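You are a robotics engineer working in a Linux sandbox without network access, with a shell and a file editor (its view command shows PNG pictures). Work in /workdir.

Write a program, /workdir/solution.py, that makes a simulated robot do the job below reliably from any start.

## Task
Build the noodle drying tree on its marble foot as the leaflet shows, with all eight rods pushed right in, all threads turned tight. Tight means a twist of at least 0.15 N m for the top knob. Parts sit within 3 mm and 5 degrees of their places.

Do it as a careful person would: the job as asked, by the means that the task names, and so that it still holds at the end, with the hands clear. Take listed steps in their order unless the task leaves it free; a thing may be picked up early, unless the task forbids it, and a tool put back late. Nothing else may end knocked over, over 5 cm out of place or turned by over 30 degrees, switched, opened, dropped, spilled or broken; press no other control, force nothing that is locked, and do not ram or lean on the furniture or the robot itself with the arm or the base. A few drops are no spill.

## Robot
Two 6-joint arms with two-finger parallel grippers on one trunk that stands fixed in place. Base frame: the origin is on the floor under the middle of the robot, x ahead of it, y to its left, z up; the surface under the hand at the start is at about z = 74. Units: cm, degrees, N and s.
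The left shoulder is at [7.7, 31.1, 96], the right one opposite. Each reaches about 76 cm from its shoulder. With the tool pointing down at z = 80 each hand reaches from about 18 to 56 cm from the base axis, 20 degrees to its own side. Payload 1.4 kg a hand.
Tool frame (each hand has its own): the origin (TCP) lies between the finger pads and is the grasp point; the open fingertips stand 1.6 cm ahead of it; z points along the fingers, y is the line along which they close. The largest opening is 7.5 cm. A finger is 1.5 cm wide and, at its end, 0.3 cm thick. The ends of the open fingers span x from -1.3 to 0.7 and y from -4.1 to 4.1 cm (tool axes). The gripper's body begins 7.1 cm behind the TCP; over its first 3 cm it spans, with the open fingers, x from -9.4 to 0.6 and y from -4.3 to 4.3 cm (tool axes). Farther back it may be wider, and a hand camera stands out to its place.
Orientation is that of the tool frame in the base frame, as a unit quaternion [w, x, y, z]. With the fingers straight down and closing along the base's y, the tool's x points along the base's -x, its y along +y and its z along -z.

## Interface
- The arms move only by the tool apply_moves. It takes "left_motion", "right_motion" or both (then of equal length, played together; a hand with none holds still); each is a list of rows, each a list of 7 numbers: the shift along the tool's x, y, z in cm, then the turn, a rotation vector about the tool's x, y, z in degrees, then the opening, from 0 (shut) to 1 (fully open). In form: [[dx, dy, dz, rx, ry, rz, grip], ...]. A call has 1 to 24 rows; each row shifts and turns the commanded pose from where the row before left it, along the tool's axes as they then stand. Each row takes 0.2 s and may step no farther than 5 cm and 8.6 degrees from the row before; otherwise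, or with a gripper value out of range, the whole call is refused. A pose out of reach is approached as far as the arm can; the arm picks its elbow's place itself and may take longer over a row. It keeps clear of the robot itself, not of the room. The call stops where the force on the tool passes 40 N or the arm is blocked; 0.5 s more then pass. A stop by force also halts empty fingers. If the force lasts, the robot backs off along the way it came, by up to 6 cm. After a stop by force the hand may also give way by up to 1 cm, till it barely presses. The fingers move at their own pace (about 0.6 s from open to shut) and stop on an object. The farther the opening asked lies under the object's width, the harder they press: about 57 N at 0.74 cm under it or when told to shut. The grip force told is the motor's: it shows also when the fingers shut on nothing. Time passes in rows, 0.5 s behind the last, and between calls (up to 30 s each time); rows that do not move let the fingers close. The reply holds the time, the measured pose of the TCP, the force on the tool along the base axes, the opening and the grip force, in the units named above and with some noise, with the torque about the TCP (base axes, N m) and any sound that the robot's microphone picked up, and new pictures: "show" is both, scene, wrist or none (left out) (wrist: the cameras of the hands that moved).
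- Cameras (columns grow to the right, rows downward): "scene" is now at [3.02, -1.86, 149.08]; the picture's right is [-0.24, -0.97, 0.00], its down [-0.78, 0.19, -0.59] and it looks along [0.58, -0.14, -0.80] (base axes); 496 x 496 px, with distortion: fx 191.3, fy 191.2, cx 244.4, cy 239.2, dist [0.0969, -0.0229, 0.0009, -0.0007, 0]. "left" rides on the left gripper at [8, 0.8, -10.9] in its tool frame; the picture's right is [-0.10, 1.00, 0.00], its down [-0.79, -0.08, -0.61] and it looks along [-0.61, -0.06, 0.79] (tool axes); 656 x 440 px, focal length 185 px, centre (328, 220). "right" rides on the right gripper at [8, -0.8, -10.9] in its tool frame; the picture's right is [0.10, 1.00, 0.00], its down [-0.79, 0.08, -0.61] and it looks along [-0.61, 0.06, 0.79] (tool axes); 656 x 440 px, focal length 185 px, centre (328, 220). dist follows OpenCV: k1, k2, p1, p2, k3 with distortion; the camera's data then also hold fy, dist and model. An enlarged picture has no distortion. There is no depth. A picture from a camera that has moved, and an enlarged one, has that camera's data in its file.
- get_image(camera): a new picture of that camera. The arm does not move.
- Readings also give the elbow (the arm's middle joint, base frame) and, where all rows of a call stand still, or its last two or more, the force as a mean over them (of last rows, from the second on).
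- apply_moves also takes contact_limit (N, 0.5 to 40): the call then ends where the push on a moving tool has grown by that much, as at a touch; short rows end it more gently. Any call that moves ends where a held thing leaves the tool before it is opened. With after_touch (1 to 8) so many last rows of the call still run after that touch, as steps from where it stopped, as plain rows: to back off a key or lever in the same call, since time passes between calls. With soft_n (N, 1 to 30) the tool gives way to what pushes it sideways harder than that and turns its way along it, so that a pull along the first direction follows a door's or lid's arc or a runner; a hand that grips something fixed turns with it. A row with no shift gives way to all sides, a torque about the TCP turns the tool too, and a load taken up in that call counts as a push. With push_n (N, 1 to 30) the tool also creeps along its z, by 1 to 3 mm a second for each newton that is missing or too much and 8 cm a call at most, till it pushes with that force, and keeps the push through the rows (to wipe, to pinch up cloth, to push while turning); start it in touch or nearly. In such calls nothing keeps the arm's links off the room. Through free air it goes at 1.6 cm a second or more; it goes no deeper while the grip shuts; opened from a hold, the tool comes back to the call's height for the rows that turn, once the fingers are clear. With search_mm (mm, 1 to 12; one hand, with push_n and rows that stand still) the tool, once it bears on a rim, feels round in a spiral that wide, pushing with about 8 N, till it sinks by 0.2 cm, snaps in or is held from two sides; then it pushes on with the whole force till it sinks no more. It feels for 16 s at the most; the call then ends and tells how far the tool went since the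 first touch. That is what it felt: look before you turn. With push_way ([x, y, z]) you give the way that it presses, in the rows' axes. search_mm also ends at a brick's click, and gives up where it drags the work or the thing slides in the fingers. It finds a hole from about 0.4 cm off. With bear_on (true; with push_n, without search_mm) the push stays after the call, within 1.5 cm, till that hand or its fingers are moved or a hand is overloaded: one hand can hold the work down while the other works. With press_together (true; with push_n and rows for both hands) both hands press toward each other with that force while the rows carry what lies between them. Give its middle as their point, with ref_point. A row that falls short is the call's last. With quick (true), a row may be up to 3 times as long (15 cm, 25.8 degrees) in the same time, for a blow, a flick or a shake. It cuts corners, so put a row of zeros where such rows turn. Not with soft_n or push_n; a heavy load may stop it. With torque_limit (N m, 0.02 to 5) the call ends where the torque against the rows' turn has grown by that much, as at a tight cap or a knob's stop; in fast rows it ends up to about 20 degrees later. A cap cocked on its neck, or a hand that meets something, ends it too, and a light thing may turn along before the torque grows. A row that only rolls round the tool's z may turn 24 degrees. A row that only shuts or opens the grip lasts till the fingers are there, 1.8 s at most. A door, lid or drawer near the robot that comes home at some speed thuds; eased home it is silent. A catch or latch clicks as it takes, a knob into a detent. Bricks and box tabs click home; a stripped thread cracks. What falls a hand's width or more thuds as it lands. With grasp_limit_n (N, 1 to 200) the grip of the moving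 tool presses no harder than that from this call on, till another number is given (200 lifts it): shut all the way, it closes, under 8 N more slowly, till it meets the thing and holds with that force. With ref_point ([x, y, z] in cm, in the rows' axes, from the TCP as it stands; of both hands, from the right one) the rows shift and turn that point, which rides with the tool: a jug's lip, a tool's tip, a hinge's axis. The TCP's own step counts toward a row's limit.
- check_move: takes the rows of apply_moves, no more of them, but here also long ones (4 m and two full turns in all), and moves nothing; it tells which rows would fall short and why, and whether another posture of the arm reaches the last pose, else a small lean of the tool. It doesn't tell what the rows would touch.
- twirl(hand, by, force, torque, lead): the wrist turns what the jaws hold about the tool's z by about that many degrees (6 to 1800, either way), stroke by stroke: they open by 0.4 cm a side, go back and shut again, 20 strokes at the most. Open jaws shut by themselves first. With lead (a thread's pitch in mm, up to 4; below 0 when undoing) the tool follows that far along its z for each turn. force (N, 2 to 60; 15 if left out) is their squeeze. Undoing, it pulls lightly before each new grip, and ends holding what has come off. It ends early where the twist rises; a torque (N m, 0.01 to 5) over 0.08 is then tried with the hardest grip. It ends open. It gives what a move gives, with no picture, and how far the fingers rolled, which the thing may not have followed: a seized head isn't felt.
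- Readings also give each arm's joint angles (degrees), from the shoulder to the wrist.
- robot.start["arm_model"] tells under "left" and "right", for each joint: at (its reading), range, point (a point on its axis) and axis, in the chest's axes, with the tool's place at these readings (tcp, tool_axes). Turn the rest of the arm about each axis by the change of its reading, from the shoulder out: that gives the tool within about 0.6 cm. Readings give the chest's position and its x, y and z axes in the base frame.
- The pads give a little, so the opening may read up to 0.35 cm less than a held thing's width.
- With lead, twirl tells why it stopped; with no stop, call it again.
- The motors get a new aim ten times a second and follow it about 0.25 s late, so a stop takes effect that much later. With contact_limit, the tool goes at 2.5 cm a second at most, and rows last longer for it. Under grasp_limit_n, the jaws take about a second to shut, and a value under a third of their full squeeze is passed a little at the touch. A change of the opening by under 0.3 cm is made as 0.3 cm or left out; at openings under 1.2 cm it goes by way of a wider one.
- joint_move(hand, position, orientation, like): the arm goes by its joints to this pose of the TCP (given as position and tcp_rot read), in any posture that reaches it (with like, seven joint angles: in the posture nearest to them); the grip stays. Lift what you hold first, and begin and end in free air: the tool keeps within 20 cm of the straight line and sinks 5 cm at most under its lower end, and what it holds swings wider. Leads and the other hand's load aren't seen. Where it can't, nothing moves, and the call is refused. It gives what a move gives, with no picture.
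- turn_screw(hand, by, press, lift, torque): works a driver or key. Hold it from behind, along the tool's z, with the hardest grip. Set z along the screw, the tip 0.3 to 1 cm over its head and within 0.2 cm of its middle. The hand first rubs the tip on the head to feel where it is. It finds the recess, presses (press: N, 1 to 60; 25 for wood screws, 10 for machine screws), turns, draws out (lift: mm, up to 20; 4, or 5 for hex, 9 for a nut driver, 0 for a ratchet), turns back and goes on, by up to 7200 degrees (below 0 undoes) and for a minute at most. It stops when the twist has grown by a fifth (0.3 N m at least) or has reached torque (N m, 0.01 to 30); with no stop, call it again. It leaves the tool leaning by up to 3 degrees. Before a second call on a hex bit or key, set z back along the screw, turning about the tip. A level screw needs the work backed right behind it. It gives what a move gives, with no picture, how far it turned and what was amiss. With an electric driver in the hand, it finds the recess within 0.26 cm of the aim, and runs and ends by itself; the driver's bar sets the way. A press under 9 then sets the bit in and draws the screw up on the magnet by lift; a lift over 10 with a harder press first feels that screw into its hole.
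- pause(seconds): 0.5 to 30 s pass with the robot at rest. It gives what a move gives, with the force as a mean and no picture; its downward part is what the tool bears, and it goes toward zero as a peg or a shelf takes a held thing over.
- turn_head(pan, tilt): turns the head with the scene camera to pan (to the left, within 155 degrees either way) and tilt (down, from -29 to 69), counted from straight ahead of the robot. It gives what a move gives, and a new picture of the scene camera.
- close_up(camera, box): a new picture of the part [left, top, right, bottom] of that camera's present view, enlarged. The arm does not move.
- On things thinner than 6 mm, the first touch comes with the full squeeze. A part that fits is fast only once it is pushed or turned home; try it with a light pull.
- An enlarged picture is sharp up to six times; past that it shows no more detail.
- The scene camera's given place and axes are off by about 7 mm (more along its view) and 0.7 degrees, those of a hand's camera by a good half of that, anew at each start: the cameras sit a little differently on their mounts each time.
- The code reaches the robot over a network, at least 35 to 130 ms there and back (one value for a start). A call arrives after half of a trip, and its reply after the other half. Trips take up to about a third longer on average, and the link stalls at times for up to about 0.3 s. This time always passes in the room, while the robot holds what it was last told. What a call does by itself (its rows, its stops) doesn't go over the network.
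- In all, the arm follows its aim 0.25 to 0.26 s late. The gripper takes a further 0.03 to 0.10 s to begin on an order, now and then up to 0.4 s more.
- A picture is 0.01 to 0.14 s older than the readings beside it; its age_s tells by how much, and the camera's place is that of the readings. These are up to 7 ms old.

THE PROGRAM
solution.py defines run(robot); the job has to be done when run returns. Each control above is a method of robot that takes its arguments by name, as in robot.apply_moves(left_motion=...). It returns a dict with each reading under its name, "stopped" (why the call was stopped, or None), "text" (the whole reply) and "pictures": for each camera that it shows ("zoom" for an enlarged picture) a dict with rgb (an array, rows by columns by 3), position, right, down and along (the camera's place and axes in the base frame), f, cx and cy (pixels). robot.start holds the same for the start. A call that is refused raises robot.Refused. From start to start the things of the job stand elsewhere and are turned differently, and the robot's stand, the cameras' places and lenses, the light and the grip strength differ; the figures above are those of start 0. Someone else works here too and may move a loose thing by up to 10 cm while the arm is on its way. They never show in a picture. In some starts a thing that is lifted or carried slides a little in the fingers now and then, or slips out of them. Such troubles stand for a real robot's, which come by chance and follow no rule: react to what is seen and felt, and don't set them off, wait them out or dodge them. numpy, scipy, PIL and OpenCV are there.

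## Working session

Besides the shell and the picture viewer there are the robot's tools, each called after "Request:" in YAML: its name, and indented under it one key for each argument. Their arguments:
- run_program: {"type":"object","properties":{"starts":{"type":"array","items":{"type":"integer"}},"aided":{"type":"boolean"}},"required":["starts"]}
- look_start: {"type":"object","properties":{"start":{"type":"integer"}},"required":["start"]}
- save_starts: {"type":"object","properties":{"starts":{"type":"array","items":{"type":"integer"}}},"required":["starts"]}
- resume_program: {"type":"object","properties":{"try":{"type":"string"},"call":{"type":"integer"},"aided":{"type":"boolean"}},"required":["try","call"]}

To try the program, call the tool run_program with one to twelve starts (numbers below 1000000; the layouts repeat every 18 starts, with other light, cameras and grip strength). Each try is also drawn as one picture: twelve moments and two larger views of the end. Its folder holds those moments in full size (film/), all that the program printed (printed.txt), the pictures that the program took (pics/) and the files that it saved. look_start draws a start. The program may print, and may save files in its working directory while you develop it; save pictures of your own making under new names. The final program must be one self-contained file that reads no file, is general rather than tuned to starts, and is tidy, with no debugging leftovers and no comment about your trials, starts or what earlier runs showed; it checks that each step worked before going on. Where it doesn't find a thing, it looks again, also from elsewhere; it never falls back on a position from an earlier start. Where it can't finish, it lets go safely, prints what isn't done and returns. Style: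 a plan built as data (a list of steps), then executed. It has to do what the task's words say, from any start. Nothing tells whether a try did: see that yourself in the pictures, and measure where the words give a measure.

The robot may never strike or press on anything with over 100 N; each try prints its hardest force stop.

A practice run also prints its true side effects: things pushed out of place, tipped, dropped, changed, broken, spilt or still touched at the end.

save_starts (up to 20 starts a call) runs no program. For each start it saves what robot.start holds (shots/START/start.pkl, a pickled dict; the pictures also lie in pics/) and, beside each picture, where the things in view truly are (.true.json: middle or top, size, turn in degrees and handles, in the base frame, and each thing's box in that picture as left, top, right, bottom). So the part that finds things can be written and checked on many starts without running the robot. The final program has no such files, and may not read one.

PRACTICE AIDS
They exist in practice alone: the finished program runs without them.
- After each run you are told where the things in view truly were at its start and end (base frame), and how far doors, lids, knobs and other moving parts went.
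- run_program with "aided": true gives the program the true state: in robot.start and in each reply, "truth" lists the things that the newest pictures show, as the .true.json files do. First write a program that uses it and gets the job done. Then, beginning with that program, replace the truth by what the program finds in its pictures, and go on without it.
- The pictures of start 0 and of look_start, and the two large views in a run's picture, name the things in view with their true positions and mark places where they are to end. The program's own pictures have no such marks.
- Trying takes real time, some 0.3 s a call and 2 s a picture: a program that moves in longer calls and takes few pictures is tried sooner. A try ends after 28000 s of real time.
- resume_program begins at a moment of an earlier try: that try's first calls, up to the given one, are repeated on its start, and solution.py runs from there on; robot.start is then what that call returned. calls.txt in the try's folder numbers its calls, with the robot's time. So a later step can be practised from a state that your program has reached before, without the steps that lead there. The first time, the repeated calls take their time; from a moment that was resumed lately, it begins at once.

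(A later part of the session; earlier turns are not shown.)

```bash
cd /workdir; cat src/m_screw.py src/n_steps.py; cat dev/e_common.py dev/e_dbg.py
```

```text
# ---------------------------------------------------------------- screwing the knob on

PITCH, THREAD = 0.12, 0.7    # in cm: a turn, and all of the thread
SNUG, TIGHT = 0.07, 0.25     # N m beyond what the motors tell while the knob runs free
SQUEEZE, MOST_SQUEEZE = 19, 36


@dataclass
class Swing:
    """A stroke of an arm about an upright axis: its clockwise degrees, where it starts, the grasp."""
    span: int
    start: int
    arm: Arm
    grasp: np.ndarray


def longest_swing(cell, arm, axis, grasp, heights):
    """The longest stroke that an arm can make with a grasp, at each of these heights."""
    reach, free = Reach(cell, arm, 'knob'), np.ones(72, bool)
    for height in heights:
        poses = [axis @ shift(z=height) @ turn(Z, 5 * k) @ grasp for k in range(72)]
        free &= np.array([arm.spare(T) > 6 for T in poses])
        free &= reach.body.clearances([joints_for(arm.hand, T) for T in poses], reach.room) > 1.0
    best, count = (0, 0), 0
    for k, flag in enumerate(np.r_[free, free]):
        count = count + 1 if flag else 0
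        best = max(best, (count, k))
    return Swing(5 * (best[0] - 1), 5 * best[1], arm, grasp)


class Screwing(Fitting):
    """The knob is set on the stud and turned, stroke by stroke, with the hand swinging round it.

    The squeeze is kept so low that the fingers would slip before the twist could harm the thread.
    """

    def __init__(self, *arguments):
        super().__init__(*arguments)
        self.swing, self.twists = None, [0.0]

    def choose_twin(self):
        swing = longest_swing(self.cell, self.arm, self.seat, inv(self.arm.grip), (THREAD, self.step.stroke + 2.5))
        self.swing = Swing(max(swing.span, 0), 0, self.arm, swing.grasp)
        return turn(Z, swing.start) if self.swing.span else super().choose_twin()

    def slide_home(self):
        """Start the thread under a light push."""
        rest(self.helper)
        close_on(self.arm, self.name, SQUEEZE)
        span = self.swing.span
        self.push([self.at(THREAD, turn(Z, -a)) for a in np.linspace(0, span, 2 + span // 7)], 2)
        return self.height() < THREAD + 0.2

    def hand_at(self, height, degrees):
        return self.seat @ shift(z=max(height, 0)) @ turn(Z, self.swing.start - degrees) @ self.swing.grasp

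    def stroke_angle(self):
        """How far into its stroke the hand is."""
        middle = self.swing.span / 2
        return middle - rotvec(self.arm.tool @ inv(self.hand_at(0, middle)))[2]

    def sweep(self, height, degrees):
        """Swing the hand round the stud to an angle of its stroke."""
        begin = self.stroke_angle()
        angles = np.linspace(begin, degrees, 2 + int(abs(degrees - begin) / 7.2))[1:]
        self.arm.move(*(self.hand_at(height, a) for a in angles))

    def draw_back(self, height):
        self.arm.set_gap(gap_for(self.name))
        self.sweep(height, self.swing.span / 2)
        self.arm.glide(self.arm.tool @ shift(z=-RETREAT))

    def let_go(self):
        self.swing.grasp = inv(self.arm.grip)
        self.arm.move(self.arm.tool)
        self.arm.release(self.step.base)
        self.draw_back(THREAD)

    def twist(self):
        """The twist with which the knob holds against the hand, less what the joints' friction shows."""
        arm = self.arm
        self.twists.append((arm.torque + np.cross(arm.tool[:3, 3] - self.seat[:3, 3], arm.force) / 100)[2])
        return self.twists[-1] - np.clip(np.median(self.twists), 0, 0.1)

    def take_hold(self, height):
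        """Bring the hand that can make the longest strokes round the knob."""
        grasps = [shift(z=2.1) @ aimed((0, 0, 0), 0, lean) @ shift(x=0.3) for lean in (50, 40, 60, 70)]
        swings = [longest_swing(self.cell, arm, self.seat, grasp, (0, THREAD))
                  for grasp in grasps for arm in (self.arm, self.helper)]
        self.swing = max(swings, key=lambda swing: swing.span + 15 * (swing.arm is self.arm))
        self.arm = arm = self.swing.arm
        rest(self.helper)
        arm.opening = gap_for(self.name) / OPEN
        arm.travel(self.hand_at(height, self.swing.span / 2) @ shift(z=-RETREAT))
        self.look(arm.camera)
        arm.glide(self.hand_at(height, self.swing.span / 2))
        arm.bias = np.zeros(6)

    def stroke(self, height, angles, squeeze, enough):
        """Turn the knob from angle to angle till it holds with enough twist; gives the last twist."""
        self.sweep(height, angles[0])
        close_on(self.arm, self.name, squeeze)
        for degrees in angles[1:]:
            self.sweep(height, degrees)
            twist = self.twist() if self.arm.grips(self.name) else 2 * SNUG
            if twist > enough or not self.arm.grips(self.name):
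                break
        self.arm.set_gap(gap_for(self.name) - 0.7)
        return twist

    def tighten(self, height):
        """Run the knob down in long strokes, and tighten it in short ones; tell whether it came tight."""
        self.take_hold(height)
        span, twist, squeeze, tight = self.swing.span, 0.0, SQUEEZE, False
        while not tight and squeeze < MOST_SQUEEZE:
            if twist > SNUG:
                squeeze += 3
                twist = self.stroke(height, span / 2 + np.arange(-21, 22, 7), squeeze, TIGHT)
                tight = twist > TIGHT
            else:
                twist = self.stroke(height, np.linspace(0, span, 2 + span // 30), squeeze, SNUG)
                height -= PITCH * self.stroke_angle() / 360
                squeeze += 2 * (height < -0.2)
        self.draw_back(height)
        return tight

    def finish(self):
        height = self.check(THREAD, 0)
        for rounds in range(3):
            tight = self.tighten(min(height, THREAD))
            self.bring_helper()
            height = self.check(0, THREAD)
            if tight and height < self.leeway(rounds):
                return
        raise Missing('the knob did not come tight')
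# ---------------------------------------------------------------- the plan

@dataclass
class Step:
    """One picture of the leaflet. Lengths are in cm, along the way on which the part goes in."""
    text: str
    part: str
    base: str
    seats: list            # the part's poses in the base's frame
    stroke: float          # from the mouth to the seat
    lead: float            # once this far in, the part has found its way
    margin: float          # what to take into a picture around the mouth
    force: float = 7.0     # N, the firmest push
    give: float = 0.1      # how far the seat gives way to a push
    leeway: float = 0.3    # how far the part may seem to be short of its seat
    skill: type = Fitting

    def carry_out(self, cell):
        """Fill the seats, those first that are farthest from the left arm."""
        def distance(seat):
            return norm(apply(cell.belief[self.base] @ seat, 10 * Z) - arm_base('left'))

        for seat in sorted(self.seats, key=distance, reverse=True):
            persist(cell, self.skill(cell, self, seat).run)


@dataclass
class Review:
    """A last look at the seats of some steps, whose parts may have been nudged since."""
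    text: str
    steps: list

    def measure(self, cell):
        checks = [Rechecking(cell, step, seat) for step in self.steps for seat in step.seats]
        checks[0].allow_play()
        for arm in cell.arms.values():
            rest(cell.other(arm))
            for check in sorted(checks, key=lambda check: heading(check.seat[:3, 2]) % 180):
                check.measure_with(arm)
        return checks

    def carry_out(self, cell):
        for pushes in range(3):
            amiss = [check for check in persist(cell, lambda: self.measure(cell)) if check.amiss(pushes)]
            beyond_reach = [check for check in amiss if check.seen and check.way_to_push() is None]
            for check in amiss:
                if check not in beyond_reach:
                    persist(cell, check.run)
            if amiss == beyond_reach:
                break
        if beyond_reach:
            raise Missing(f'the {beyond_reach[0].name} is not right home, and cannot be reached')


def onto_post(text, part, height, degrees=0, **more):
    seat = shift(z=SHOULDER + height) @ turn(Z, degrees)
    return Step(text, part, 'post', [seat], POST_LENGTH - SHOULDER - height, **more)


def rods_into(hub, floor):
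    seats = [frame(level(90 * k) * floor + Z * HUB_HEIGHT / 2, level(90 * k), Z) for k in range(4)]
    return Step(f'push four rods into the {hub}', 'rod', hub, seats, HUB_RADIUS - floor, 1.3, 3.0,
                force=2.5, give=0.3, leeway=0.2)


TRUNK_STEPS = [
    Step('stand the lifting stick in the foot', 'stick', 'foot', [shift(*STICK_HOLE, -STICK_HOLE_DEPTH)],
         STICK_HOLE_DEPTH, 0.8, 2.0),
    Step('stand the post in the foot', 'post', 'foot', [shift(z=-POST_HOLE_DEPTH)], POST_HOLE_DEPTH, 0.8, 2.6),
    onto_post('slide the dark hub onto the post', 'dark hub', 0, lead=2.0, margin=3.8),
    onto_post('slide the spacer onto the post', 'spacer', HUB_HEIGHT, lead=2.0, margin=2.4),
    onto_post('slide the red hub onto the post', 'red hub', HUB_HEIGHT + SPACER_HEIGHT, 45, lead=2.0, margin=3.8),
    onto_post('screw the knob on tight', 'knob', 2 * HUB_HEIGHT + SPACER_HEIGHT, lead=0.2, margin=2.4,
              force=4.0, leeway=0.2, skill=Screwing),
]
ROD_STEPS = [rods_into('dark hub', 0.8), rods_into('red hub', 1.13)]
PLAN = [*TRUNK_STEPS, *ROD_STEPS, Review('make sure that all eight rods are right in', ROD_STEPS)]


def persist(cell, action, tries=6):
    """Carry an action out; after a trouble, take stock and try again."""
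    for left in reversed(range(tries)):
        try:
            return action()
        except Missing:
            raise
        except Trouble as trouble:
            print(f'Trouble: {trouble}.')
            if not left:
                raise
            if isinstance(trouble, Lost):
                cell.forget(trouble.name)
                spot(cell, scene_from_above(cell), trouble.name)


def get_ready(cell):
    for arm in cell.arms.values():
        arm.glide(shift(z=max(0, 96 - arm.tool[2, 3])) @ arm.tool)
    survey(cell)
    for arm in cell.arms.values():
        persist(cell, lambda: (cell.knows('foot') or find(cell, 'foot'), calibrate(cell, arm)))
    for name in PARTS:
        if not cell.knows(name):
            persist(cell, lambda: find(cell, name))


def lay_out(cell, steps):
    """While nothing stands in the way yet, move the parts that could not be taken in their turn."""
    built = {}
    for step in steps:
        seat = built.get(step.base, cell.belief[step.base]) @ step.seats[0]
        with contextlib.suppress(Missing):    # it may yet come free when the parts before it are gone
            persist(cell, lambda: way_to_take(cell, step.part, lambda: seat, step.stroke, built))
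        built[step.part] = seat


def stand_clear(cell):
    """Set down whatever is held, and take the hands away."""
    for arm in cell.arms.values():
        try:
            if arm.held:
                put_away(cell, arm)
            rest(arm)
        except Exception as trouble:
            print(f'The {arm.hand} hand is not clear: {trouble}.')


def run(robot):
    cell, to_do = Cell(robot), list(PLAN)
    try:
        get_ready(cell)
        lay_out(cell, TRUNK_STEPS)
        while to_do:
            to_do[0].carry_out(cell)
            print(f'Done: {to_do.pop(0).text}.')
    except Exception as trouble:    # whatever it is, the hands are still taken away
        print(f'Stopped: {trouble}.')
    stand_clear(cell)
    for step in to_do:
        print(f'Not done: {step.text}.')
import pickle
class Rec:
    def __init__(s,r): s.r=r; s.start=r.start; s.Refused=r.Refused; s.log=[('start',{},s.strip(r.start))]
    def strip(s,d):
        d=dict(d); d['pictures']={c:{k:v for k,v in p.items() if k!='rgb'} for c,p in d.get('pictures',{}).items()}; return d
    def __getattr__(s,n):
        def f(**kw):
            o=getattr(s.r,n)(**kw); s.log.append((n,kw,s.strip(o))); return o
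        return f
    def save(s): pickle.dump(s.log,open('log.pkl','wb'))
import pickle,traceback,time,os,builtins
np.set_printoptions(precision=2,suppress=True,linewidth=200)
_n=[0];BASE=[0]
def CN(cell): return BASE[0]+len(getattr(cell.robot,'log',[0]))-1
def _dots(im,view,sh,T,c):
    for u in view.project(apply(T,view.visible(sh,T)[0])):
        cv2.circle(im,tuple(np.round(u*16).astype(int).tolist()),12,c,-1,cv2.LINE_AA,4)
def _shot(self,view):
    if not hasattr(view,'saved'):
        view.saved=1;SHOTS.append(dict(call=getattr(view,'call',None),cam=view.name,camera=view.camera,poses={n:self.belief[n] for n in self.things+list(SIDE)},gaps={h:a.gap for h,a in self.arms.items()}))
def _note(self,view,name,fit,prior):
    _n[0]+=1
    im=view.rgb.copy();sh=shape_of(name)
    _dots(im,view,sh,prior,(255,0,255));_dots(im,view,sh,fit.pose,(0,255,255))
    cv2.putText(im,f'{_n[0]} {name} {fit.support:.2f} c{CN(self)}',(5,20),0,.6,(255,255,0),2)
    if view.size[0]<700: cv2.imwrite(f'fit_{_n[0]:03d}.jpg',im[...,::-1],[1,85])
    _shot(self,view)
    LOG(f'  fit{_n[0]} c{CN(self)} {view.name[:5]} {name} sup {fit.support:.2f} n {fit.count} d',offset(fit.pose,prior))
def _note_search(self,plan,sharp,name,mark,T):
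    _n[0]+=1;view=sharp or plan;im=view.rgb.copy();_shot(self,view)
    if T is not None: _dots(im,view,shape_of(name),T,(0,255,255))
    cv2.putText(im,f'{_n[0]} SEARCH {name} {mark:.2f} c{CN(self)}',(5,20),0,.6,(255,255,0),2)
    if sharp or CN(self)>40 or name=='spacer': cv2.imwrite(f'fit_{_n[0]:03d}.jpg',im[...,::-1],[1,85])
    LOG(f' search{_n[0]} c{CN(self)} {view.name[:5]} {name} mark {mark:.2f}',*(() if T is None else (apply(T,shape_of(name).middle),'tilt',round(angle(T[:3,2],Z)))))
SHOTS=[]
Cell.note=_note;Cell.note_search=_note_search
_log=open('dbg.txt','w')
def LOG(*a): builtins.print(*a,file=_log,flush=True)
def print(*a):
    import sys
    if sys.exc_info()[1] is not None and not isinstance(sys.exc_info()[1],Trouble): traceback.print_exc(file=_log)
    LOG('>>',*a);builtins.print(*a)
def extra(r): return [l for l in r['text'].split('\n') if not l.startswith(('left_','right_','time','chest','head','left joints','right joints'))]
_call=Cell.call
def _logged(self,control,**kw):
    r=_call(self,control,**kw);self.last=r if 'time' in r else getattr(self,'last',None)
    if control not in('close_up','get_image','turn_head','pause') and (extra(r) or r['stopped']): LOG(f'  ! c{CN(self)}',r['stopped'],extra(r))
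    return r
Cell.call=_logged
_zoom=Cell.zoom
def _z(self,*a):
    v=_zoom(self,*a);v.call=CN(self);return v
Cell.zoom=_z
def show(arm,tag,*more):
    r=arm.cell.last
    LOG(f'c{CN(arm.cell)} t{r["time"]:.0f} cpu{time.process_time():.0f}',tag,arm.hand,'p',arm.tool[:3,3],'F',arm.force,'gap',arm.gap,*more)
def checkpoint(c,tag):
    st=dict(call=CN(c),belief=vars(c.belief),arms={h:{k:v for k,v in vars(a).items() if k not in('cell','belief')} for h,a in c.arms.items()},
        cell={k:v for k,v in vars(c).items() if k not in('robot','belief','arms','last','table')},table=c.table.points if c.table else None)
    pickle.dump(st,open(f'ck_{CN(c)}.pkl','wb'));LOG('== checkpoint',tag,'call',CN(c))
def restore(robot,path):
    st=pickle.load(open(path,'rb'));c=Cell.__new__(Cell);vars(c).update(st['cell']);c.robot=robot;c.table=Convex(st['table'])
    c.belief=Belief();vars(c.belief).update(st['belief']);c.arms={h:Arm(c,h) for h in SIDE}
    for h,a in c.arms.items(): vars(a).update(st['arms'][h])
    if not hasattr(c,'gains'): c.gains={k:c.white_balance(k) if 0 else 1.0 for k in c.lenses}
    BASE[0]=st['call'];c.last=robot.start;return c
def miss(f): return offset(inv(f.seat)@f.belief[f.name],np.eye(4))
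def _after(owner,name,g):
    old=owner[name] if isinstance(owner,dict) else getattr(owner,name)
    def new(*a,**k):
        r=old(*a,**k);g(r,*a,**k);return r
    owner.__setitem__(name,new) if isinstance(owner,dict) else setattr(owner,name,new)
def _before(owner,name,g):
    old=owner[name] if isinstance(owner,dict) else getattr(owner,name)
    def new(*a,**k):
        g(*a,**k);return old(*a,**k)
    owner.__setitem__(name,new) if isinstance(owner,dict) else setattr(owner,name,new)
_G=globals()
_after(Fitting,'push',lambda r,f,p,force:show(f.arm,f' push {force:.1f} n{len(p)}',miss(f)))
_after(Fitting,'line_up',lambda r,f:show(f.arm,'lined',miss(f),'doubt',np.sqrt(np.diag(f.belief.doubt(f.name,f.step.base)))))
_after(Fitting,'check',lambda r,f,*a:show(f.arm,'CHECK '+f.name,miss(f),'doubt',np.sqrt(np.diag(f.belief.doubt(f.name,f.step.base)))[:3]))
_after(Screwing,'twist',lambda r,f:LOG(f'   tw c{CN(f.cell)} {r:.2f} at {f.stroke_angle():.0f} grip',f.cell.last[f.arm.hand+'_finger_force'],'knob in tool',(inv(f.arm.tool)@f.seat@shift(z=2.1+f._h))[:3,3]))
_before(Screwing,'stroke',lambda f,h,*a:setattr(f,'_h',max(h,0)))
_after(Screwing,'stroke',lambda r,f,h,angles,sq,en:LOG(f'stroke c{CN(f.cell)} h {h:.2f} {angles[0]:.0f}..{f.stroke_angle():.0f}/{angles[-1]:.0f} sq {sq} twist {r:.2f}'))
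_before(_G,'take',lambda c,ch:LOG(f'TAKE c{CN(c)} cpu{time.process_time():.0f}',ch.name,ch.arm.hand,f'cost {ch.cost:.2f}',ch.grasp[:3,3],'skew',ch.skew,'lean',round(angle(ch.grasp[:3,2],-Z)*np.sign(ch.grasp[0,2]))))
_after(_G,'take',lambda r,c,ch:show(ch.arm,'taken',offset(ch.arm.grip,inv(ch.grasp))))
_before(_G,'set_down',lambda c,ch:LOG('SET DOWN',ch.name,ch.place[:3,3],ch.place[:3,2],ch.skew))
_before(Fitting,'run',lambda f:f.name or checkpoint(f.cell,f.step.part+' '+str([k for k,s in enumerate(f.step.seats) if s is f.place])))
_after(Rechecking,'amiss',lambda r,f,p:LOG('REVIEW',f.name,f.step.base,round(heading(f.seat[:3,2])),f.seen,miss(f),'doubt',np.sqrt(np.diag(f.belief.doubt(f.name,f.step.base)))[:3],r))
_after(Rechecking,'measure_with',lambda r,f,a:LOG('  rv',a.hand,f.name,f'{f.height():.2f}',f'cos {abs(unit(apply(f.seat,7*Z)-f.belief[a.camera][:3,3])@f.seat[:3,2]):.2f}'))
_before(Review,'carry_out',lambda s,c:checkpoint(c,'review'))
_after(Fitting,'push_again',lambda r,f:LOG('PUSHED AGAIN',f.name,f.arm.hand))
def go_on(cell,first,last=9):
    try:
        for step in PLAN[first:last]: step.carry_out(cell);print('Done:',step.text)
    except Trouble as t: print('Stopped',t)
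    stand_clear(cell)
_run=run
def main(robot): _run(robot)
def run(robot):
    robot=Rec(robot)
    try: main(robot)
    except Exception: traceback.print_exc(file=_log);_log.flush();builtins.print('CRASH')
    robot.save();pickle.dump(SHOTS,open('shots.pkl','wb'))
```

```bash
cd /workdir; cat dev/lg.sh; cat dev/judge.py; cat dev/mem.py; ls runs | tail -30; tail -n 60 runs/040_start37/dbg.txt | cut -c1-220
```

```text
#!/bin/bash
# short log of a run
grep -v "^  fit\|^ search\| push \|checkpoint\| taken \|^   tw \|Done" /workdir/runs/$1*/dbg.txt | awk '/^stroke/{n++; if($NF>0.06) print; next}{print}' | sed 's/ doubt.*//; s/ F \[[^]]*\]//; s/ cpu[0-9]*//; s/ gap [0-9.]*//; s/ p \[[^]]*\]//; s/  */ /g' | awk '/lined/{l++; next} /^TAKE/{printf "%s",$0; l=0; t=1; next} /CHECK/{print " L" l, $1,$2,$(NF-6),$(NF-5),$(NF-4),$(NF-3),$(NF-2),$(NF-1),$NF; next}{print}' | cut -c1-${2:-170}
import sys,re,numpy as np
for line in sys.stdin:
    T=[(n.strip(),np.array(eval(p)),float(t)) for n,p,t in re.findall(r'([a-z ]+) middle (\[[^]]*\]), turned (-?[\d.]+)',line)]
    if not T: continue
    D={n:(p,t) for n,p,t in T};f,ft=D['marble foot'];w=lambda a,m:(a+m/2)%m-m/2
    out=[f"{n[:6]} z{D[n][0][2]} xy{np.linalg.norm(D[n][0][:2]-f[:2]):.1f}" for n in('noodle post','dark hub','hub spacer','red hub','top knob') if n in D]
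    print('; '.join(out))
    s=D['lifting stick'][0]-f;a=np.radians(ft);print('  stick',np.round([s[0]*np.cos(a)+s[1]*np.sin(a),-s[0]*np.sin(a)+s[1]*np.cos(a)],2),D['lifting stick'][0][2])
    c=D['noodle post'][0]
    print('  rods',' '.join(f"z{p[2]} r{np.linalg.norm((p-c)[:2]):.2f} t{w(t-ft-45*(p[2]>94),90):+.0f} |" for n,p,t in sorted(T,key=lambda x:x[1][2]) if n=='drying rod'))
import resource
exec(open('/workdir/dev/sur.py').read().split("if __name__")[0])
import time
def rss(): return resource.getrusage(0).ru_maxrss//1024
print('before',rss())
Cell.note_search=lambda s,p,sh,n,m,T:print(n,round(m,3),None if T is None else T[:3,3],rss(),round(time.process_time(),1))
cell,truth=do_survey(sys.argv[1]);print(rss(),cell.plans[0].size)
032_start20
032_start27
032_start28
032_start29
032_start30
036_start24
036_start31
036_start32
036_start33
036_start34
036_start35
036_start39
036_start40
036_start41
036_start47
037_start24
038_start24
039_start24
040_start0
040_start36
040_start37
040_start38
040_start43
040_start44
040_start45
040_start46
040_start48
040_start49
040_start50
040_start51
  fit318 c685 right rod 6 sup 0.96 n 134 d [-0.05  0.04  0.03 -0.12 -0.01  0.42]
  rv right rod 6 0.08 cos 0.14
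  fit319 c687 right foot sup 0.92 n 31 d [-0.14  0.18  0.02  0.19  0.13  0.24]
  fit320 c687 right post sup 0.90 n 116 d [ 0.11  0.08 -0.08 -0.09 -0.05 -0.27]
  fit321 c688 right red hub sup 0.90 n 169 d [-0.03  0.    0.1  -0.07 -0.02  0.08]
  fit322 c688 right rod 7 sup 0.96 n 134 d [ 0.    0.26  0.04  0.78  0.09 -2.43]
  rv right rod 7 0.09 cos 0.07
  fit323 c690 right foot sup 0.89 n 58 d [-0.13  0.06  0.02  0.06  0.12  0.12]
  fit324 c690 right post sup 0.76 n 185 d [ 0.03  0.03 -0.02 -0.01 -0.09  0.33]
  fit325 c691 right dark hub sup 0.71 n 142 d [-0.02  0.06 -0.04  0.03 -0.06  0.05]
  fit326 c691 right rod 8 sup 0.86 n 130 d [-0.08  0.09  0.01  0.15  0.35  0.85]
  rv right rod 8 0.00 cos 0.09
  fit327 c693 right foot sup 0.85 n 19 d [ 0.09 -0.27 -0.02 -0.25 -0.07 -0.27]
  fit328 c693 right post sup 0.69 n 82 d [ 0.05 -0.06 -0.02  0.1   0.14 -0.07]
  fit329 c694 right dark hub sup 0.85 n 141 d [-0.02 -0.02 -0.02  0.16 -0.11 -0.03]
  fit330 c694 right rod 2 sup 0.86 n 131 d [ 0.01  0.03  0.03  0.07  0.07 -0.14]
  rv right rod 2 0.07 cos 0.14
REVIEW rod 8 dark hub -32 True [ 0.06 -0.02 -0.    0.13 -2.58 -0.02] doubt [0.04 0.05 0.02] False
REVIEW rod 4 dark hub 58 True [ 0.05  0.03  0.07  0.03 -2.48  0.12] doubt [0.05 0.04 0.03] False
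REVIEW rod 2 dark hub 148 True [ 0.05 -0.03  0.07 -0.36 -2.61 -0.03] doubt [0.03 0.03 0.02] False
REVIEW rod 5 dark hub -122 True [ 0.06 -0.06  0.09  1.55 -2.87 -0.15] doubt [0.05 0.04 0.02] False
REVIEW rod 3 red hub 13 False [0. 0. 0. 0. 0. 0.] doubt [0.34 0.1  0.06] True
REVIEW rod 6 red hub 103 True [ 0.07  0.01  0.08  1.   -3.28 -0.03] doubt [0.05 0.03 0.02] False
REVIEW rod 1 red hub -167 True [ 0.05  0.02  0.07  1.11 -3.01 -0.03] doubt [0.03 0.04 0.02] False
REVIEW rod 7 red hub -77 True [ 0.06 -0.04  0.09 -0.69 -3.16  0.19] doubt [0.05 0.03 0.02] False
  fit331 c695 left  red hub sup 0.00 n 0 d [0. 0. 0. 0. 0. 0.]
  fit332 c695 left  rod 3 sup 0.00 n 0 d [0. 0. 0. 0. 0. 0.]
  fit333 c696 right red hub sup 0.89 n 113 d [-0.   -0.04 -0.02  0.05  0.1  -0.16]
  fit334 c696 right rod 3 sup 0.00 n 0 d [0. 0. 0. 0. 0. 0.]
  fit335 c697 left  red hub sup 0.00 n 0 d [0. 0. 0. 0. 0. 0.]
  fit336 c697 left  rod 3 sup 0.00 n 0 d [0. 0. 0. 0. 0. 0.]
  fit337 c698 right red hub sup 0.91 n 114 d [-0.02 -0.02 -0.01 -0.04  0.06 -0.07]
  fit338 c698 right rod 3 sup 0.00 n 0 d [0. 0. 0. 0. 0. 0.]
  fit339 c700 left  red hub sup 0.00 n 0 d [0. 0. 0. 0. 0. 0.]
  fit340 c700 left  rod 3 sup 0.00 n 0 d [0. 0. 0. 0. 0. 0.]
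  fit341 c701 right red hub sup 0.93 n 134 d [-0.13  0.17 -0.    0.1  -0.04  0.19]
  fit342 c701 right rod 3 sup 0.09 n 81 d [ 0.05  0.01  0.01  0.1  -0.44 -0.01]
  fit343 c702 left  red hub sup 0.00 n 0 d [0. 0. 0. 0. 0. 0.]
  fit344 c702 left  rod 3 sup 0.00 n 0 d [0. 0. 0. 0. 0. 0.]
  fit345 c703 right red hub sup 0.94 n 127 d [ 0.01  0.02 -0.01  0.01 -0.01  0.03]
  fit346 c703 right rod 3 sup 0.06 n 78 d [-0.06 -0.02 -0.01  0.   -0.01  0.24]
>> Trouble: the rod 3 did not stay in its place.
 search347 c721 scene rod 3 mark 0.40 [ 15.33 -50.32  74.53] tilt 90
 search348 c738 scene rod 3 mark 0.37 [ 43.83 -12.22  77.72] tilt 91
  fit349 c740 left  foot sup 0.64 n 314 d [-0.03  0.03 -0.05  0.08 -0.02 -0.02]
  fit350 c740 left  post board sup 0.77 n 145 d [ 0.01 -0.02  0.07 -0.14  0.13  0.03]
  fit351 c740 left  rod board sup 0.96 n 40 d [-0.08  0.05 -0.18  0.06  0.28  0.06]
 search352 c740 left  rod 3 mark 0.25 [46.09  9.67 76.07] tilt 91
  fit353 c743 right foot sup 0.64 n 239 d [-0.05 -0.02 -0.01  0.11  0.08  0.06]
 search354 c743 right rod 3 mark 0.14 [ 51.17 -18.92  77.41] tilt 90
  fit355 c746 right post board sup 0.72 n 54 d [ 0.07 -0.03  0.08 -0.08 -0.04  0.07]
  fit356 c746 right rod board sup 0.80 n 78 d [-0.11  0.05  0.   -0.02  0.04  0.07]
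 search357 c746 right rod 3 mark 0.54 [30.9   4.82 75.49] tilt 90
  fit358 c746 right rod 3 sup 0.55 n 104 d [-0.12  0.16  0.43 -0.04 -0.27  0.08]
  fit359 c749 left  foot sup 0.86 n 109 d [-0.15 -0.07 -0.05  0.06 -0.1  -0.24]
  fit360 c749 left  rod board sup 0.97 n 33 d [-0.07  0.05  0.03  0.    0.04 -0.05]
 search361 c749 left  rod 3 mark 0.50 [31.33  5.73 75.49] tilt 90
  fit362 c749 left  rod 3 sup 0.48 n 168 d [-0.    0.    0.   -0.   -0.02  0.01]
>> Stopped: the rod 3 lies where it cannot be taken.
>> Not done: make sure that all eight rods are right in.
```

```bash
cd /workdir; cat dev/pushes.py dev/chk.py dev/mock3.py; free -m; df -h /workdir | tail -1; du -sh runs
```

```text
import glob,re,sys,numpy as np
rows=[]
for f in sorted(sum((glob.glob(f'/workdir/runs/{p}_start*/dbg.txt') for p in sys.argv[1:]),[])):
    cur=None;k=0
    for l in open(f):
        if l.startswith('TAKE'):
            cur=dict(f=f.split('/')[-2],c=l.split()[1],p=[],fits=[],rod=' rod ' in l,lean=l.split()[-1],done=False)
            if cur['rod']: rows.append(cur)
        elif cur and not cur['done']:
            if ' push ' in l and l[0]=='c':
                v=re.findall(r'\[([^]]*)\]',l)[-1].split();cur['p'].append((l.split()[4]+l.split()[5],float(v[2])));cur['fits']=[]
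            elif ' lined ' in l: cur['p'].append(('L',float(np.hypot(*map(float,re.findall(r'\[([^]]*)\]',l)[2].split()[:2])))))
            elif l.startswith('  fit'):
                m=re.search(r'(left|right) +(.*) sup ([\d.]+) n (\d+)',l)
                if m and m[2].startswith('rod'): cur['fits'].append((float(m[3]),int(m[4])))
                if m and m[2].endswith('hub'): cur['hub']=m[2][0]
            elif 'CHECK' in l: cur['chk']=float(re.findall(r'\[([^]]*)\]',l)[2].split()[2]);cur['done']=True
for hub in 'dr':
    R=[r for r in rows if r.get('hub')==hub and len(r['p'])>1]
    first=np.array([r['p'][1][1] for r in R]);last=np.array([r['p'][-1][1] for r in R])
    print(hub,len(R),'first',np.sort(first).round(2),'\nlast',np.sort(last).round(2))
    for r in R:
        if r['p'][-1][1]>-.3 or r.get('chk',9)>.25 or r['p'][1][1]>{'d':.75,'r':.35}[hub] or min(r['fits'],default=(0,))[0]<.55: print('  ',r['f'],r['c'],r['lean'],' '.join(f'{a}:{b:.2f}' for a,b in r['p']),'chk',r.get('chk'),r['fits'][:4])
import glob,re,sys,numpy as np,collections
S=collections.defaultdict(list);H=collections.defaultdict(list)
for f in sorted(sum((glob.glob(f'/workdir/runs/{p}_start*/dbg.txt') for p in sys.argv[1:]),[])):
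    fits=[];name=None
    for l in open(f):
        if l.startswith('  fit'):
            m=re.search(r'(left|right|scene) +(.*) sup ([\d.]+) n (\d+)',l);fits.append((m[2],float(m[3]),int(m[4]),m[1]))
        elif ' taken ' in l or ' push ' in l or l.startswith('stroke'): fits=[]
        elif l.startswith('TAKE'): name=re.search(r'cpu\d+ (.*) (left|right) cost',l)[1];hand=l.split(' cost')[0].split()[-1]
        elif ' lined ' in l:
            v=[x for x in fits if x[0]==name and x[3]!=hand];H[name.rstrip(' 0123456789')].append((v[0][1],v[-1][1]))
        elif 'CHECK' in l:
            n=re.search(r'CHECK (.*) (left|right) p',l)[1];v=[x[1] for x in fits if x[0]==n][-2:]
            S[n.rstrip(' 0123456789')].append(max(v));fits=[]
for k,v in S.items(): print(k,len(v),np.sort(v)[:10],'helper first',np.sort([h[0] for h in H[k]])[:8],'close',np.sort([h[1] for h in H[k]])[:8])
"""mock from the true layout: mock3.py K [K..]; env ERR_L / ERR_R = wrist offsets"""
exec(open('/workdir/dev/mock.py').read().rsplit("if __name__",1)[0])
N={'foot':'marble foot','post':'noodle post','stick':'lifting stick','spacer':'hub spacer','knob':'top knob'}
def seen(run,call):
    S=[s for s in pickle.load(open(run+'/shots.pkl','rb')) if (s['call'] or 1e9)<=call];return S[-1]['poses']
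def world(K,P):
    m=Mock(K);c=Cell(m);c.table=Convex(np.array([(x,y,z) for x in (10,95) for y in (-75,70) for z in (0,150)]))
    for n,T in P.items():
        if n not in SIDE: c.enter(n,T,doubt(.1,.3))
    for a in c.arms.values(): a.glide(shift(z=max(0, 96 - a.tool[2, 3])) @ a.tool);rest(a)
    return c
def play(cell,steps=PLAN):
    try:
        lay_out(cell,PLAN[:6]);print('laid out')
        for st in steps: st.carry_out(cell)
        print('ALL DONE')
    except Trouble as t: print('STOPPED',t)
    except Exception: traceback.print_exc()
    m=cell.robot;print('time',round(m.t),'pics',m.pics,'calls',m.n,'cpu',round(time.process_time()))
if __name__=='__main__':
    run=sys.argv[1];K=int(run.split('start')[1]);play(world(K,seen(run,int(sys.argv[2]))))
               total        used        free      shared  buff/cache   available
Mem:            3984         323        3509          13         391        3660
Swap:              0           0           0
/dev/vda        252G  6.0G   76G   8% /
4.1G	runs
```

```bash
cd /workdir; python3 dev/pushes.py 030 032 036 040 2>&1 | cut -c1-260
```

```text
d 112 first [0.24 0.24 0.26 0.26 0.27 0.27 0.31 0.31 0.32 0.32 0.32 0.33 0.33 0.34
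 0.34 0.34 0.34 0.34 0.34 0.35 0.35 0.35 0.35 0.35 0.36 0.36 0.37 0.37
 0.37 0.37 0.37 0.37 0.38 0.38 0.39 0.4  0.4  0.41 0.41 0.41 0.41 0.42
 0.42 0.42 0.43 0.43 0.43 0.43 0.43 0.43 0.44 0.44 0.44 0.45 0.45 0.45
 0.45 0.46 0.46 0.46 0.46 0.47 0.47 0.47 0.47 0.47 0.47 0.48 0.48 0.48
 0.49 0.49 0.49 0.49 0.49 0.49 0.49 0.5  0.5  0.5  0.51 0.51 0.51 0.52
 0.52 0.52 0.54 0.55 0.55 0.56 0.56 0.57 0.57 0.57 0.58 0.59 0.6  0.61
 0.62 0.62 0.62 0.63 0.67 0.72 0.74 1.09 1.15 1.3  1.35 1.38 1.4  1.4 ] 
last [-1.07 -1.04 -1.02 -1.02 -1.01 -1.   -1.   -0.99 -0.98 -0.98 -0.98 -0.98
 -0.98 -0.97 -0.97 -0.97 -0.96 -0.96 -0.96 -0.95 -0.95 -0.95 -0.94 -0.94
 -0.93 -0.93 -0.93 -0.93 -0.92 -0.92 -0.92 -0.92 -0.92 -0.92 -0.92 -0.92
 -0.91 -0.91 -0.91 -0.9  -0.9  -0.9  -0.9  -0.9  -0.9  -0.89 -0.89 -0.89
 -0.89 -0.89 -0.89 -0.89 -0.89 -0.89 -0.88 -0.88 -0.88 -0.87 -0.87 -0.87
 -0.87 -0.87 -0.87 -0.87 -0.87 -0.87 -0.87 -0.87 -0.87 -0.87 -0.86 -0.86
 -0.86 -0.86 -0.86 -0.86 -0.86 -0.85 -0.85 -0.85 -0.85 -0.85 -0.84 -0.84
 -0.84 -0.84 -0.84 -0.84 -0.84 -0.83 -0.82 -0.82 -0.82 -0.81 -0.81 -0.81
 -0.8  -0.79 -0.79 -0.78 -0.78 -0.78 -0.78 -0.77 -0.76 -0.75 -0.74 -0.73
 -0.73 -0.69 -0.42 -0.19]
   032_start28 c378 90 L:0.16 0.5n9:0.38 1.0n4:-0.38 1.0n4:-0.71 1.0n4:-0.78 2.5n4:-0.86 chk -0.0 [(0.92, 126), (0.0, 0)]
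   036_start24 c473 75 L:0.07 0.5n9:0.33 1.0n4:-0.45 1.0n4:-0.73 1.0n4:-0.83 2.5n4:-0.91 chk 0.14 [(0.93, 132), (0.52, 91)]
   036_start39 c502 -60 L:0.09 0.5n9:1.30 0.8n13:1.39 1.5n13:1.26 L:0.10 0.5n9:0.54 1.0n4:-0.16 1.0n4:-0.72 1.0n4:-0.87 2.5n4:-0.97 chk 0.11 [(0.87, 150), (0.87, 121)]
   036_start41 c490 75 L:0.02 0.5n9:1.15 0.8n13:0.56 1.0n4:0.02 1.0n4:-0.04 2.5n4:-0.19 chk 0.3 [(0.81, 132), (0.85, 134)]
   036_start41 c540 -60 L:0.05 0.5n9:1.40 0.8n13:1.39 1.5n13:1.32 L:0.12 0.5n9:0.39 1.0n4:-0.16 1.0n4:-0.29 2.5n4:-0.42 chk 0.13 [(0.77, 151), (0.88, 132)]
   040_start36 c393 118 L:0.13 0.5n9:1.35 0.8n13:1.31 1.5n13:1.22 L:0.14 0.5n9:0.43 1.0n4:-0.34 1.0n4:-0.81 1.0n4:-0.86 2.5n4:-1.04 chk -0.02 [(0.87, 107), (0.9, 129)]
   040_start36 c465 75 L:0.15 0.5n9:1.38 0.8n13:1.30 1.5n13:1.27 L:0.17 0.5n9:0.50 1.0n4:-0.12 1.0n4:-0.50 1.0n4:-0.62 2.5n4:-0.81 chk 0.2 [(0.88, 134), (0.8, 48)]
   040_start44 c416 105 L:0.09 0.5n9:1.40 0.8n13:0.68 1.0n4:-0.19 1.0n4:-0.61 1.0n4:-0.74 2.5n4:-0.87 chk 0.09 [(0.69, 119), (0.86, 152)]
   040_start44 c450 105 L:0.06 0.5n9:1.09 0.8n13:0.38 1.0n4:-0.48 1.0n4:-0.82 1.0n4:-0.86 2.5n4:-0.95 chk 0.07 [(0.87, 122), (0.91, 123)]
   040_start45 c492 60 L:0.09 0.5n9:0.40 1.0n4:-0.33 1.0n4:-0.72 1.0n4:-0.79 2.5n4:-0.87 chk 0.38 [(0.93, 136), (0.9, 148)]
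   040_start46 c424 90 L:0.13 0.5n9:0.35 1.0n4:-0.31 1.0n4:-0.63 1.0n4:-0.68 2.5n4:-0.82 chk -0.04 [(0.89, 126), (0.0, 0)]
r 107 first [-0.1  -0.1  -0.08 -0.06 -0.06 -0.05 -0.04 -0.03 -0.03 -0.03 -0.02 -0.02
 -0.02 -0.02 -0.02 -0.01 -0.01 -0.01 -0.01 -0.01 -0.   -0.   -0.   -0.
  0.01  0.03  0.03  0.03  0.04  0.05  0.05  0.05  0.06  0.06  0.06  0.06
  0.07  0.07  0.07  0.07  0.07  0.08  0.08  0.08  0.09  0.09  0.09  0.09
  0.09  0.1   0.1   0.11  0.11  0.11  0.12  0.12  0.12  0.12  0.12  0.12
  0.13  0.13  0.13  0.13  0.13  0.14  0.14  0.14  0.14  0.14  0.14  0.15
  0.15  0.15  0.15  0.16  0.16  0.17  0.17  0.17  0.18  0.19  0.19  0.19
  0.19  0.2   0.2   0.21  0.21  0.22  0.22  0.22  0.22  0.23  0.25  0.25
  0.26  0.28  0.3   0.37  0.44  0.44  0.45  0.49  0.57  0.57  0.64] 
last [-1.78 -1.64 -1.61 -1.6  -1.6  -1.59 -1.59 -1.57 -1.57 -1.56 -1.56 -1.56
 -1.56 -1.56 -1.54 -1.54 -1.54 -1.53 -1.53 -1.53 -1.53 -1.53 -1.53 -1.52
 -1.52 -1.52 -1.52 -1.52 -1.51 -1.51 -1.51 -1.51 -1.5  -1.5  -1.5  -1.5
 -1.49 -1.49 -1.49 -1.49 -1.48 -1.48 -1.48 -1.48 -1.48 -1.47 -1.47 -1.47
 -1.47 -1.46 -1.46 -1.46 -1.46 -1.46 -1.46 -1.46 -1.45 -1.45 -1.45 -1.45
 -1.44 -1.44 -1.44 -1.44 -1.44 -1.43 -1.43 -1.43 -1.43 -1.43 -1.43 -1.42
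 -1.42 -1.42 -1.42 -1.42 -1.41 -1.41 -1.41 -1.41 -1.41 -1.41 -1.41 -1.4
 -1.38 -1.38 -1.37 -1.37 -1.36 -1.36 -1.36 -1.36 -1.34 -1.34 -1.34 -1.3
 -1.3  -1.28 -1.27 -1.27 -1.26 -1.24 -1.21 -0.83 -0.57  0.19  0.2 ]
   032_start28 c532 75 L:0.12 0.5n9:0.49 1.0n4:0.27 2.5n4:-0.69 1.0n4:-0.95 1.0n4:-1.08 2.5n4:-1.21 chk 0.4 [(0.89, 134), (0.89, 138)]
   032_start30 c549 118 L:0.09 0.5n9:0.64 0.8n13:0.57 1.0n4:0.47 2.5n4:0.30 L:0.11 0.5n9:-0.13 1.0n4:-0.97 1.0n4:-1.40 2.5n4:-1.78 chk 0.14 [(0.44, 14), (0.82, 121)]
   036_start24 c534 130 L:0.13 0.5n9:0.17 1.0n4:-0.28 1.0n4:-0.41 2.5n4:-0.57 chk 0.7 [(0.81, 25), (0.84, 116)]
   036_start32 c531 130 L:0.20 0.5n9:0.21 1.0n4:-0.53 1.0n4:-1.11 2.5n4:-1.48 chk 0.13 [(0.48, 56), (0.88, 117)]
   036_start33 c534 118 L:0.07 0.5n9:0.06 1.0n4:-0.71 1.0n4:-1.15 2.5n4:-1.50 chk 0.39 [(0.88, 82), (0.93, 114)]
   036_start34 c547 118 L:0.14 0.5n9:0.30 1.0n4:-0.22 1.0n4:-0.51 1.0n4:-0.65 2.5n4:-0.83 chk 0.87 [(0.57, 65), (0.92, 143)]
   036_start35 c547 75 L:0.16 0.5n9:0.45 1.0n4:-0.20 1.0n4:-0.95 1.0n4:-1.26 2.5n4:-1.54 chk 0.14 [(0.89, 136), (0.96, 113)]
   036_start39 c545 118 L:0.18 0.5n9:0.57 0.8n13:0.49 1.0n4:0.43 2.5n4:0.31 L:0.02 0.5n9:0.45 1.0n4:0.24 2.5n4:-0.76 1.0n4:-1.12 2.5n4:-1.41 chk 0.12 [(0.86, 99), (0.92, 136)]
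   036_start40 c541 118 L:0.19 0.5n9:0.37 1.0n4:-0.19 1.0n4:-0.72 1.0n4:-1.13 2.5n4:-1.42 chk 0.14 [(0.94, 95), (0.91, 136)]
   036_start41 c706 -75 L:0.10 0.5n9:0.44 1.0n4:0.31 2.5n4:-0.83 1.0n4:-1.19 2.5n4:-1.46 chk 0.12 [(0.84, 150), (0.87, 135)]
   036_start47 c537 105 L:0.16 0.5n9:0.07 1.0n4:-0.77 1.0n4:-1.25 2.5n4:-1.59 chk 1.18 [(0.57, 91), (0.74, 126)]
   040_start36 c579 75 L:0.08 0.5n9:0.15 1.0n4:-0.22 1.0n4:-0.48 1.0n4:-0.92 1.0n4:-1.16 2.5n4:-1.46 chk 0.48 [(0.9, 135), (0.74, 106)]
   040_start37 c552 105 L:0.24 0.5n9:0.57 1.0n4:0.48 2.5n4:0.21 1.0n4:0.24 2.5n4:0.19 chk -0.06 [(0.59, 123), (0.25, 123)]
   040_start44 c548 130 L:0.12 0.5n9:0.44 1.0n4:0.36 2.5n4:0.20 chk None [(0.15, 60), (0.13, 126), (0.12, 70), (0.14, 127)]
   040_start45 c568 75 L:0.17 0.5n9:-0.06 1.0n4:-0.89 1.0n4:-1.29 2.5n4:-1.60 chk 0.27 [(0.87, 135), (0.82, 110)]
```

```bash
cd /workdir; awk '/^TAKE.* rod 3 /{p=1} p{print} /CHECK rod 3/{if(p)exit}' runs/040_start37/dbg.txt | cut -c1-200; python3 dev/chk.py 030 032 036 040 | cut -c1-300
```

```text
TAKE c552 cpu154 rod 3 left cost 1.41 [-1.21  0.    7.18] skew 0 lean 105
  fit225 c555 left  rod 3 sup 0.80 n 180 d [-0.14 -0.09 -0.04 -0.98 -0.09 -0.81]
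  fit226 c557 left  rod 3 sup 0.80 n 181 d [ 0.01 -0.16 -0.01  0.4  -0.17 -0.13]
c560 t931 cpu155 taken left p [44.32 13.39 82.44] F [ 0.  -1.   0.5] gap 0.86 [ 0.01  0.    0.01 -0.24 -0.01  0.07]
  fit227 c563 left  red hub sup 0.96 n 43 d [-0.11 -0.01 -0.22 -0.01  0.05  0.02]
  fit228 c563 left  rod 3 sup 0.90 n 121 d [ 0.15 -0.24 -0.07 -0.03 -0.23 -0.45]
  fit229 c566 right red hub sup 0.95 n 119 d [-0.01 -0.05 -0.   -0.06  0.38 -0.01]
  fit230 c566 right rod 3 sup 0.93 n 121 d [-0.13  0.22 -0.02 -0.    0.28 -0.15]
  fit231 c571 left  red hub sup 0.82 n 76 d [ 0.    0.    0.14 -0.04  0.32 -0.44]
  fit232 c571 left  rod 3 sup 0.89 n 45 d [ 0.02 -0.03 -0.   -0.01  0.03  0.08]
  fit233 c572 right red hub sup 0.95 n 195 d [-0.01 -0.03  0.   -0.19  0.05  0.09]
  fit234 c572 right rod 3 sup 0.94 n 60 d [ 0.    0.02 -0.02  0.01 -0.   -0.04]
c572 t950 cpu158 lined left p [55.49 -7.4  97.27] F [ 1.1  0.1 -0.4] gap 0.86 [-0.02  0.24  2.3   0.05  0.04  0.04] doubt [0.03 0.03 0.02 0.35 0.19 0.25]
c577 t956 cpu158  push 0.5 n9 left p [53.79 -7.77 97.42] F [ 3.6 -0.2 -0.5] gap 0.86 [-0.04  0.08  0.57 -0.24 -0.25  0.27]
c578 t958 cpu158  push 1.0 n4 left p [53.7  -7.77 97.39] F [ 2.8 -0.9 -0.5] gap 0.86 [-0.    0.12  0.48 -0.2  -0.67  0.22]
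c579 t959 cpu158  push 2.5 n4 left p [53.46 -7.9  97.39] F [3.9 0.1 1. ] gap 0.86 [ 0.04  0.12  0.21 -0.09 -0.45  0.23]
c580 t961 cpu158  push 1.0 n4 left p [53.47 -7.84 97.39] F [ 2.5 -0.4  0.1] gap 0.86 [ 0.02  0.13  0.24 -0.19 -0.73  0.32]
c581 t962 cpu158  push 2.5 n4 left p [53.41 -7.82 97.43] F [ 3.2 -0.5  0.1] gap 0.86 [-0.02  0.09  0.19 -0.19 -0.7   0.16]
  ! c583 None ['heard: thud, thud']
  fit235 c585 left  red hub sup 0.88 n 148 d [ 0.02  0.14 -0.   -0.19  0.14 -0.37]
  fit236 c585 left  rod 3 sup 0.59 n 123 d [ 0.03 -0.03  0.05  0.27 -1.26 -0.91]
  fit237 c586 right red hub sup 0.92 n 150 d [-0.01 -0.07  0.01  0.15 -0.04  0.33]
  fit238 c586 right rod 3 sup 0.25 n 123 d [-0.03 -0.    0.    0.07 -0.16  0.25]
c586 t965 cpu159 CHECK rod 3 left p [52.71 -4.58 98.52] F [ 1.9 -0.8  0.9] gap 2.55 [ 0.01 -0.05 -0.06  1.44  0.4  -0.01] doubt [0.23 0.07 0.04]
stick 29 [0.82 0.83 0.83 0.84 0.86 0.87 0.87 0.88 0.89 0.89] helper first [0.48 0.53 0.57 0.58 0.6  0.6  0.6  0.64] close [0.51 0.62 0.65 0.68 0.7  0.72 0.76 0.76]
post 29 [0.77 0.87 0.87 0.87 0.87 0.88 0.88 0.88 0.89 0.89] helper first [0.7  0.7  0.73 0.74 0.74 0.77 0.79 0.79] close [0.62 0.73 0.73 0.74 0.77 0.77 0.78 0.79]
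dark hub 29 [0.79 0.82 0.83 0.83 0.84 0.85 0.85 0.86 0.86 0.86] helper first [0.76 0.77 0.79 0.81 0.81 0.81 0.81 0.82] close [0.74 0.75 0.76 0.8  0.81 0.81 0.81 0.81]
spacer 28 [0.79 0.82 0.83 0.86 0.86 0.86 0.86 0.87 0.88 0.88] helper first [0.59 0.6  0.71 0.75 0.76 0.81 0.82 0.84] close [0.49 0.52 0.68 0.73 0.75 0.78 0.82 0.83]
red hub 28 [0.83 0.85 0.85 0.85 0.86 0.86 0.86 0.87 0.87 0.87] helper first [0.67 0.69 0.73 0.73 0.78 0.8  0.8  0.8 ] close [0.69 0.72 0.74 0.78 0.8  0.81 0.82 0.82]
knob 56 [0.71 0.74 0.76 0.76 0.77 0.78 0.78 0.79 0.79 0.79] helper first [0.74 0.74 0.79 0.79 0.79 0.83 0.84 0.85] close [0.72 0.77 0.8  0.8  0.81 0.82 0.82 0.83]
rod 231 [0.59 0.74 0.78 0.8  0.8  0.81 0.81 0.81 0.82 0.82] helper first [0.   0.   0.26 0.29 0.47 0.64 0.67 0.68] close [0.   0.   0.35 0.39 0.4  0.5  0.62 0.62]
```

```bash
cd /workdir; grep -H "Trouble\|Stopped\|slipped" runs/0[2-4]*/printed.txt | cut -c1-160 | sed 's/runs\///; s/\/printed.txt//' | uniq -c | tail -80
```

```text
      1 020_start3:Trouble: the foot is not where it was.
      1 020_start3:Stopped: the stick lies where it cannot be taken.
      1 020_start4:Trouble: the foot is not where it was.
      1 020_start4:Stopped: the stick lies where it cannot be taken.
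      6 024_start42:Trouble: the post is not where it was.
      1 024_start42:Stopped: the post is not where it was.
      3 025_start60:Trouble: the post is not where it was.
      1 025_start60:Stopped: the post lies where it cannot be taken.
      2 028_start21:Trouble: the dark hub slipped out of the fingers.
      1 028_start21:Trouble: the red hub slipped out of the fingers.
      1 028_start21:Trouble: the right arm was held up: None.
      1 028_start22:Trouble: the right arm was held up: None.
      1 028_start23:Stopped: the knob did not come tight.
      1 030_start25:Trouble: the rod 7 slipped out of the fingers.
      1 032_start18:Trouble: the knob is not where it was.
      1 032_start18:Stopped: the rod 2 does not go right home.
      1 032_start27:Trouble: the rod 4 slipped out of the fingers.
      1 032_start29:Stopped: the stick lies where it cannot be taken.
      1 032_start30:Trouble: the foot is not where it was.
      1 036_start24:Trouble: the foot is not where it was.
      1 036_start33:Trouble: the spacer is not where it was.
      1 036_start40:Trouble: the dark hub is not where it was.
      1 036_start41:Trouble: the rod 2 slipped out of the fingers.
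      1 038_start24:Stopped the rod 5 is not right home, and cannot be reached
      1 040_start37:Trouble: the rod 3 did not stay in its place.
      1 040_start37:Stopped: the rod 3 lies where it cannot be taken.
      1 040_start44:Trouble: the red hub slipped out of the fingers.
      1 040_start44:Trouble: the rod 5 did not stay in its place.
      1 040_start44:Stopped: the rod 5 lies where it cannot be taken.
      6 040_start49:Trouble: the spacer is not where it was.
      1 040_start49:Stopped: the spacer is not where it was.
      1 040_start50:Trouble: the red hub slipped out of the fingers.
```

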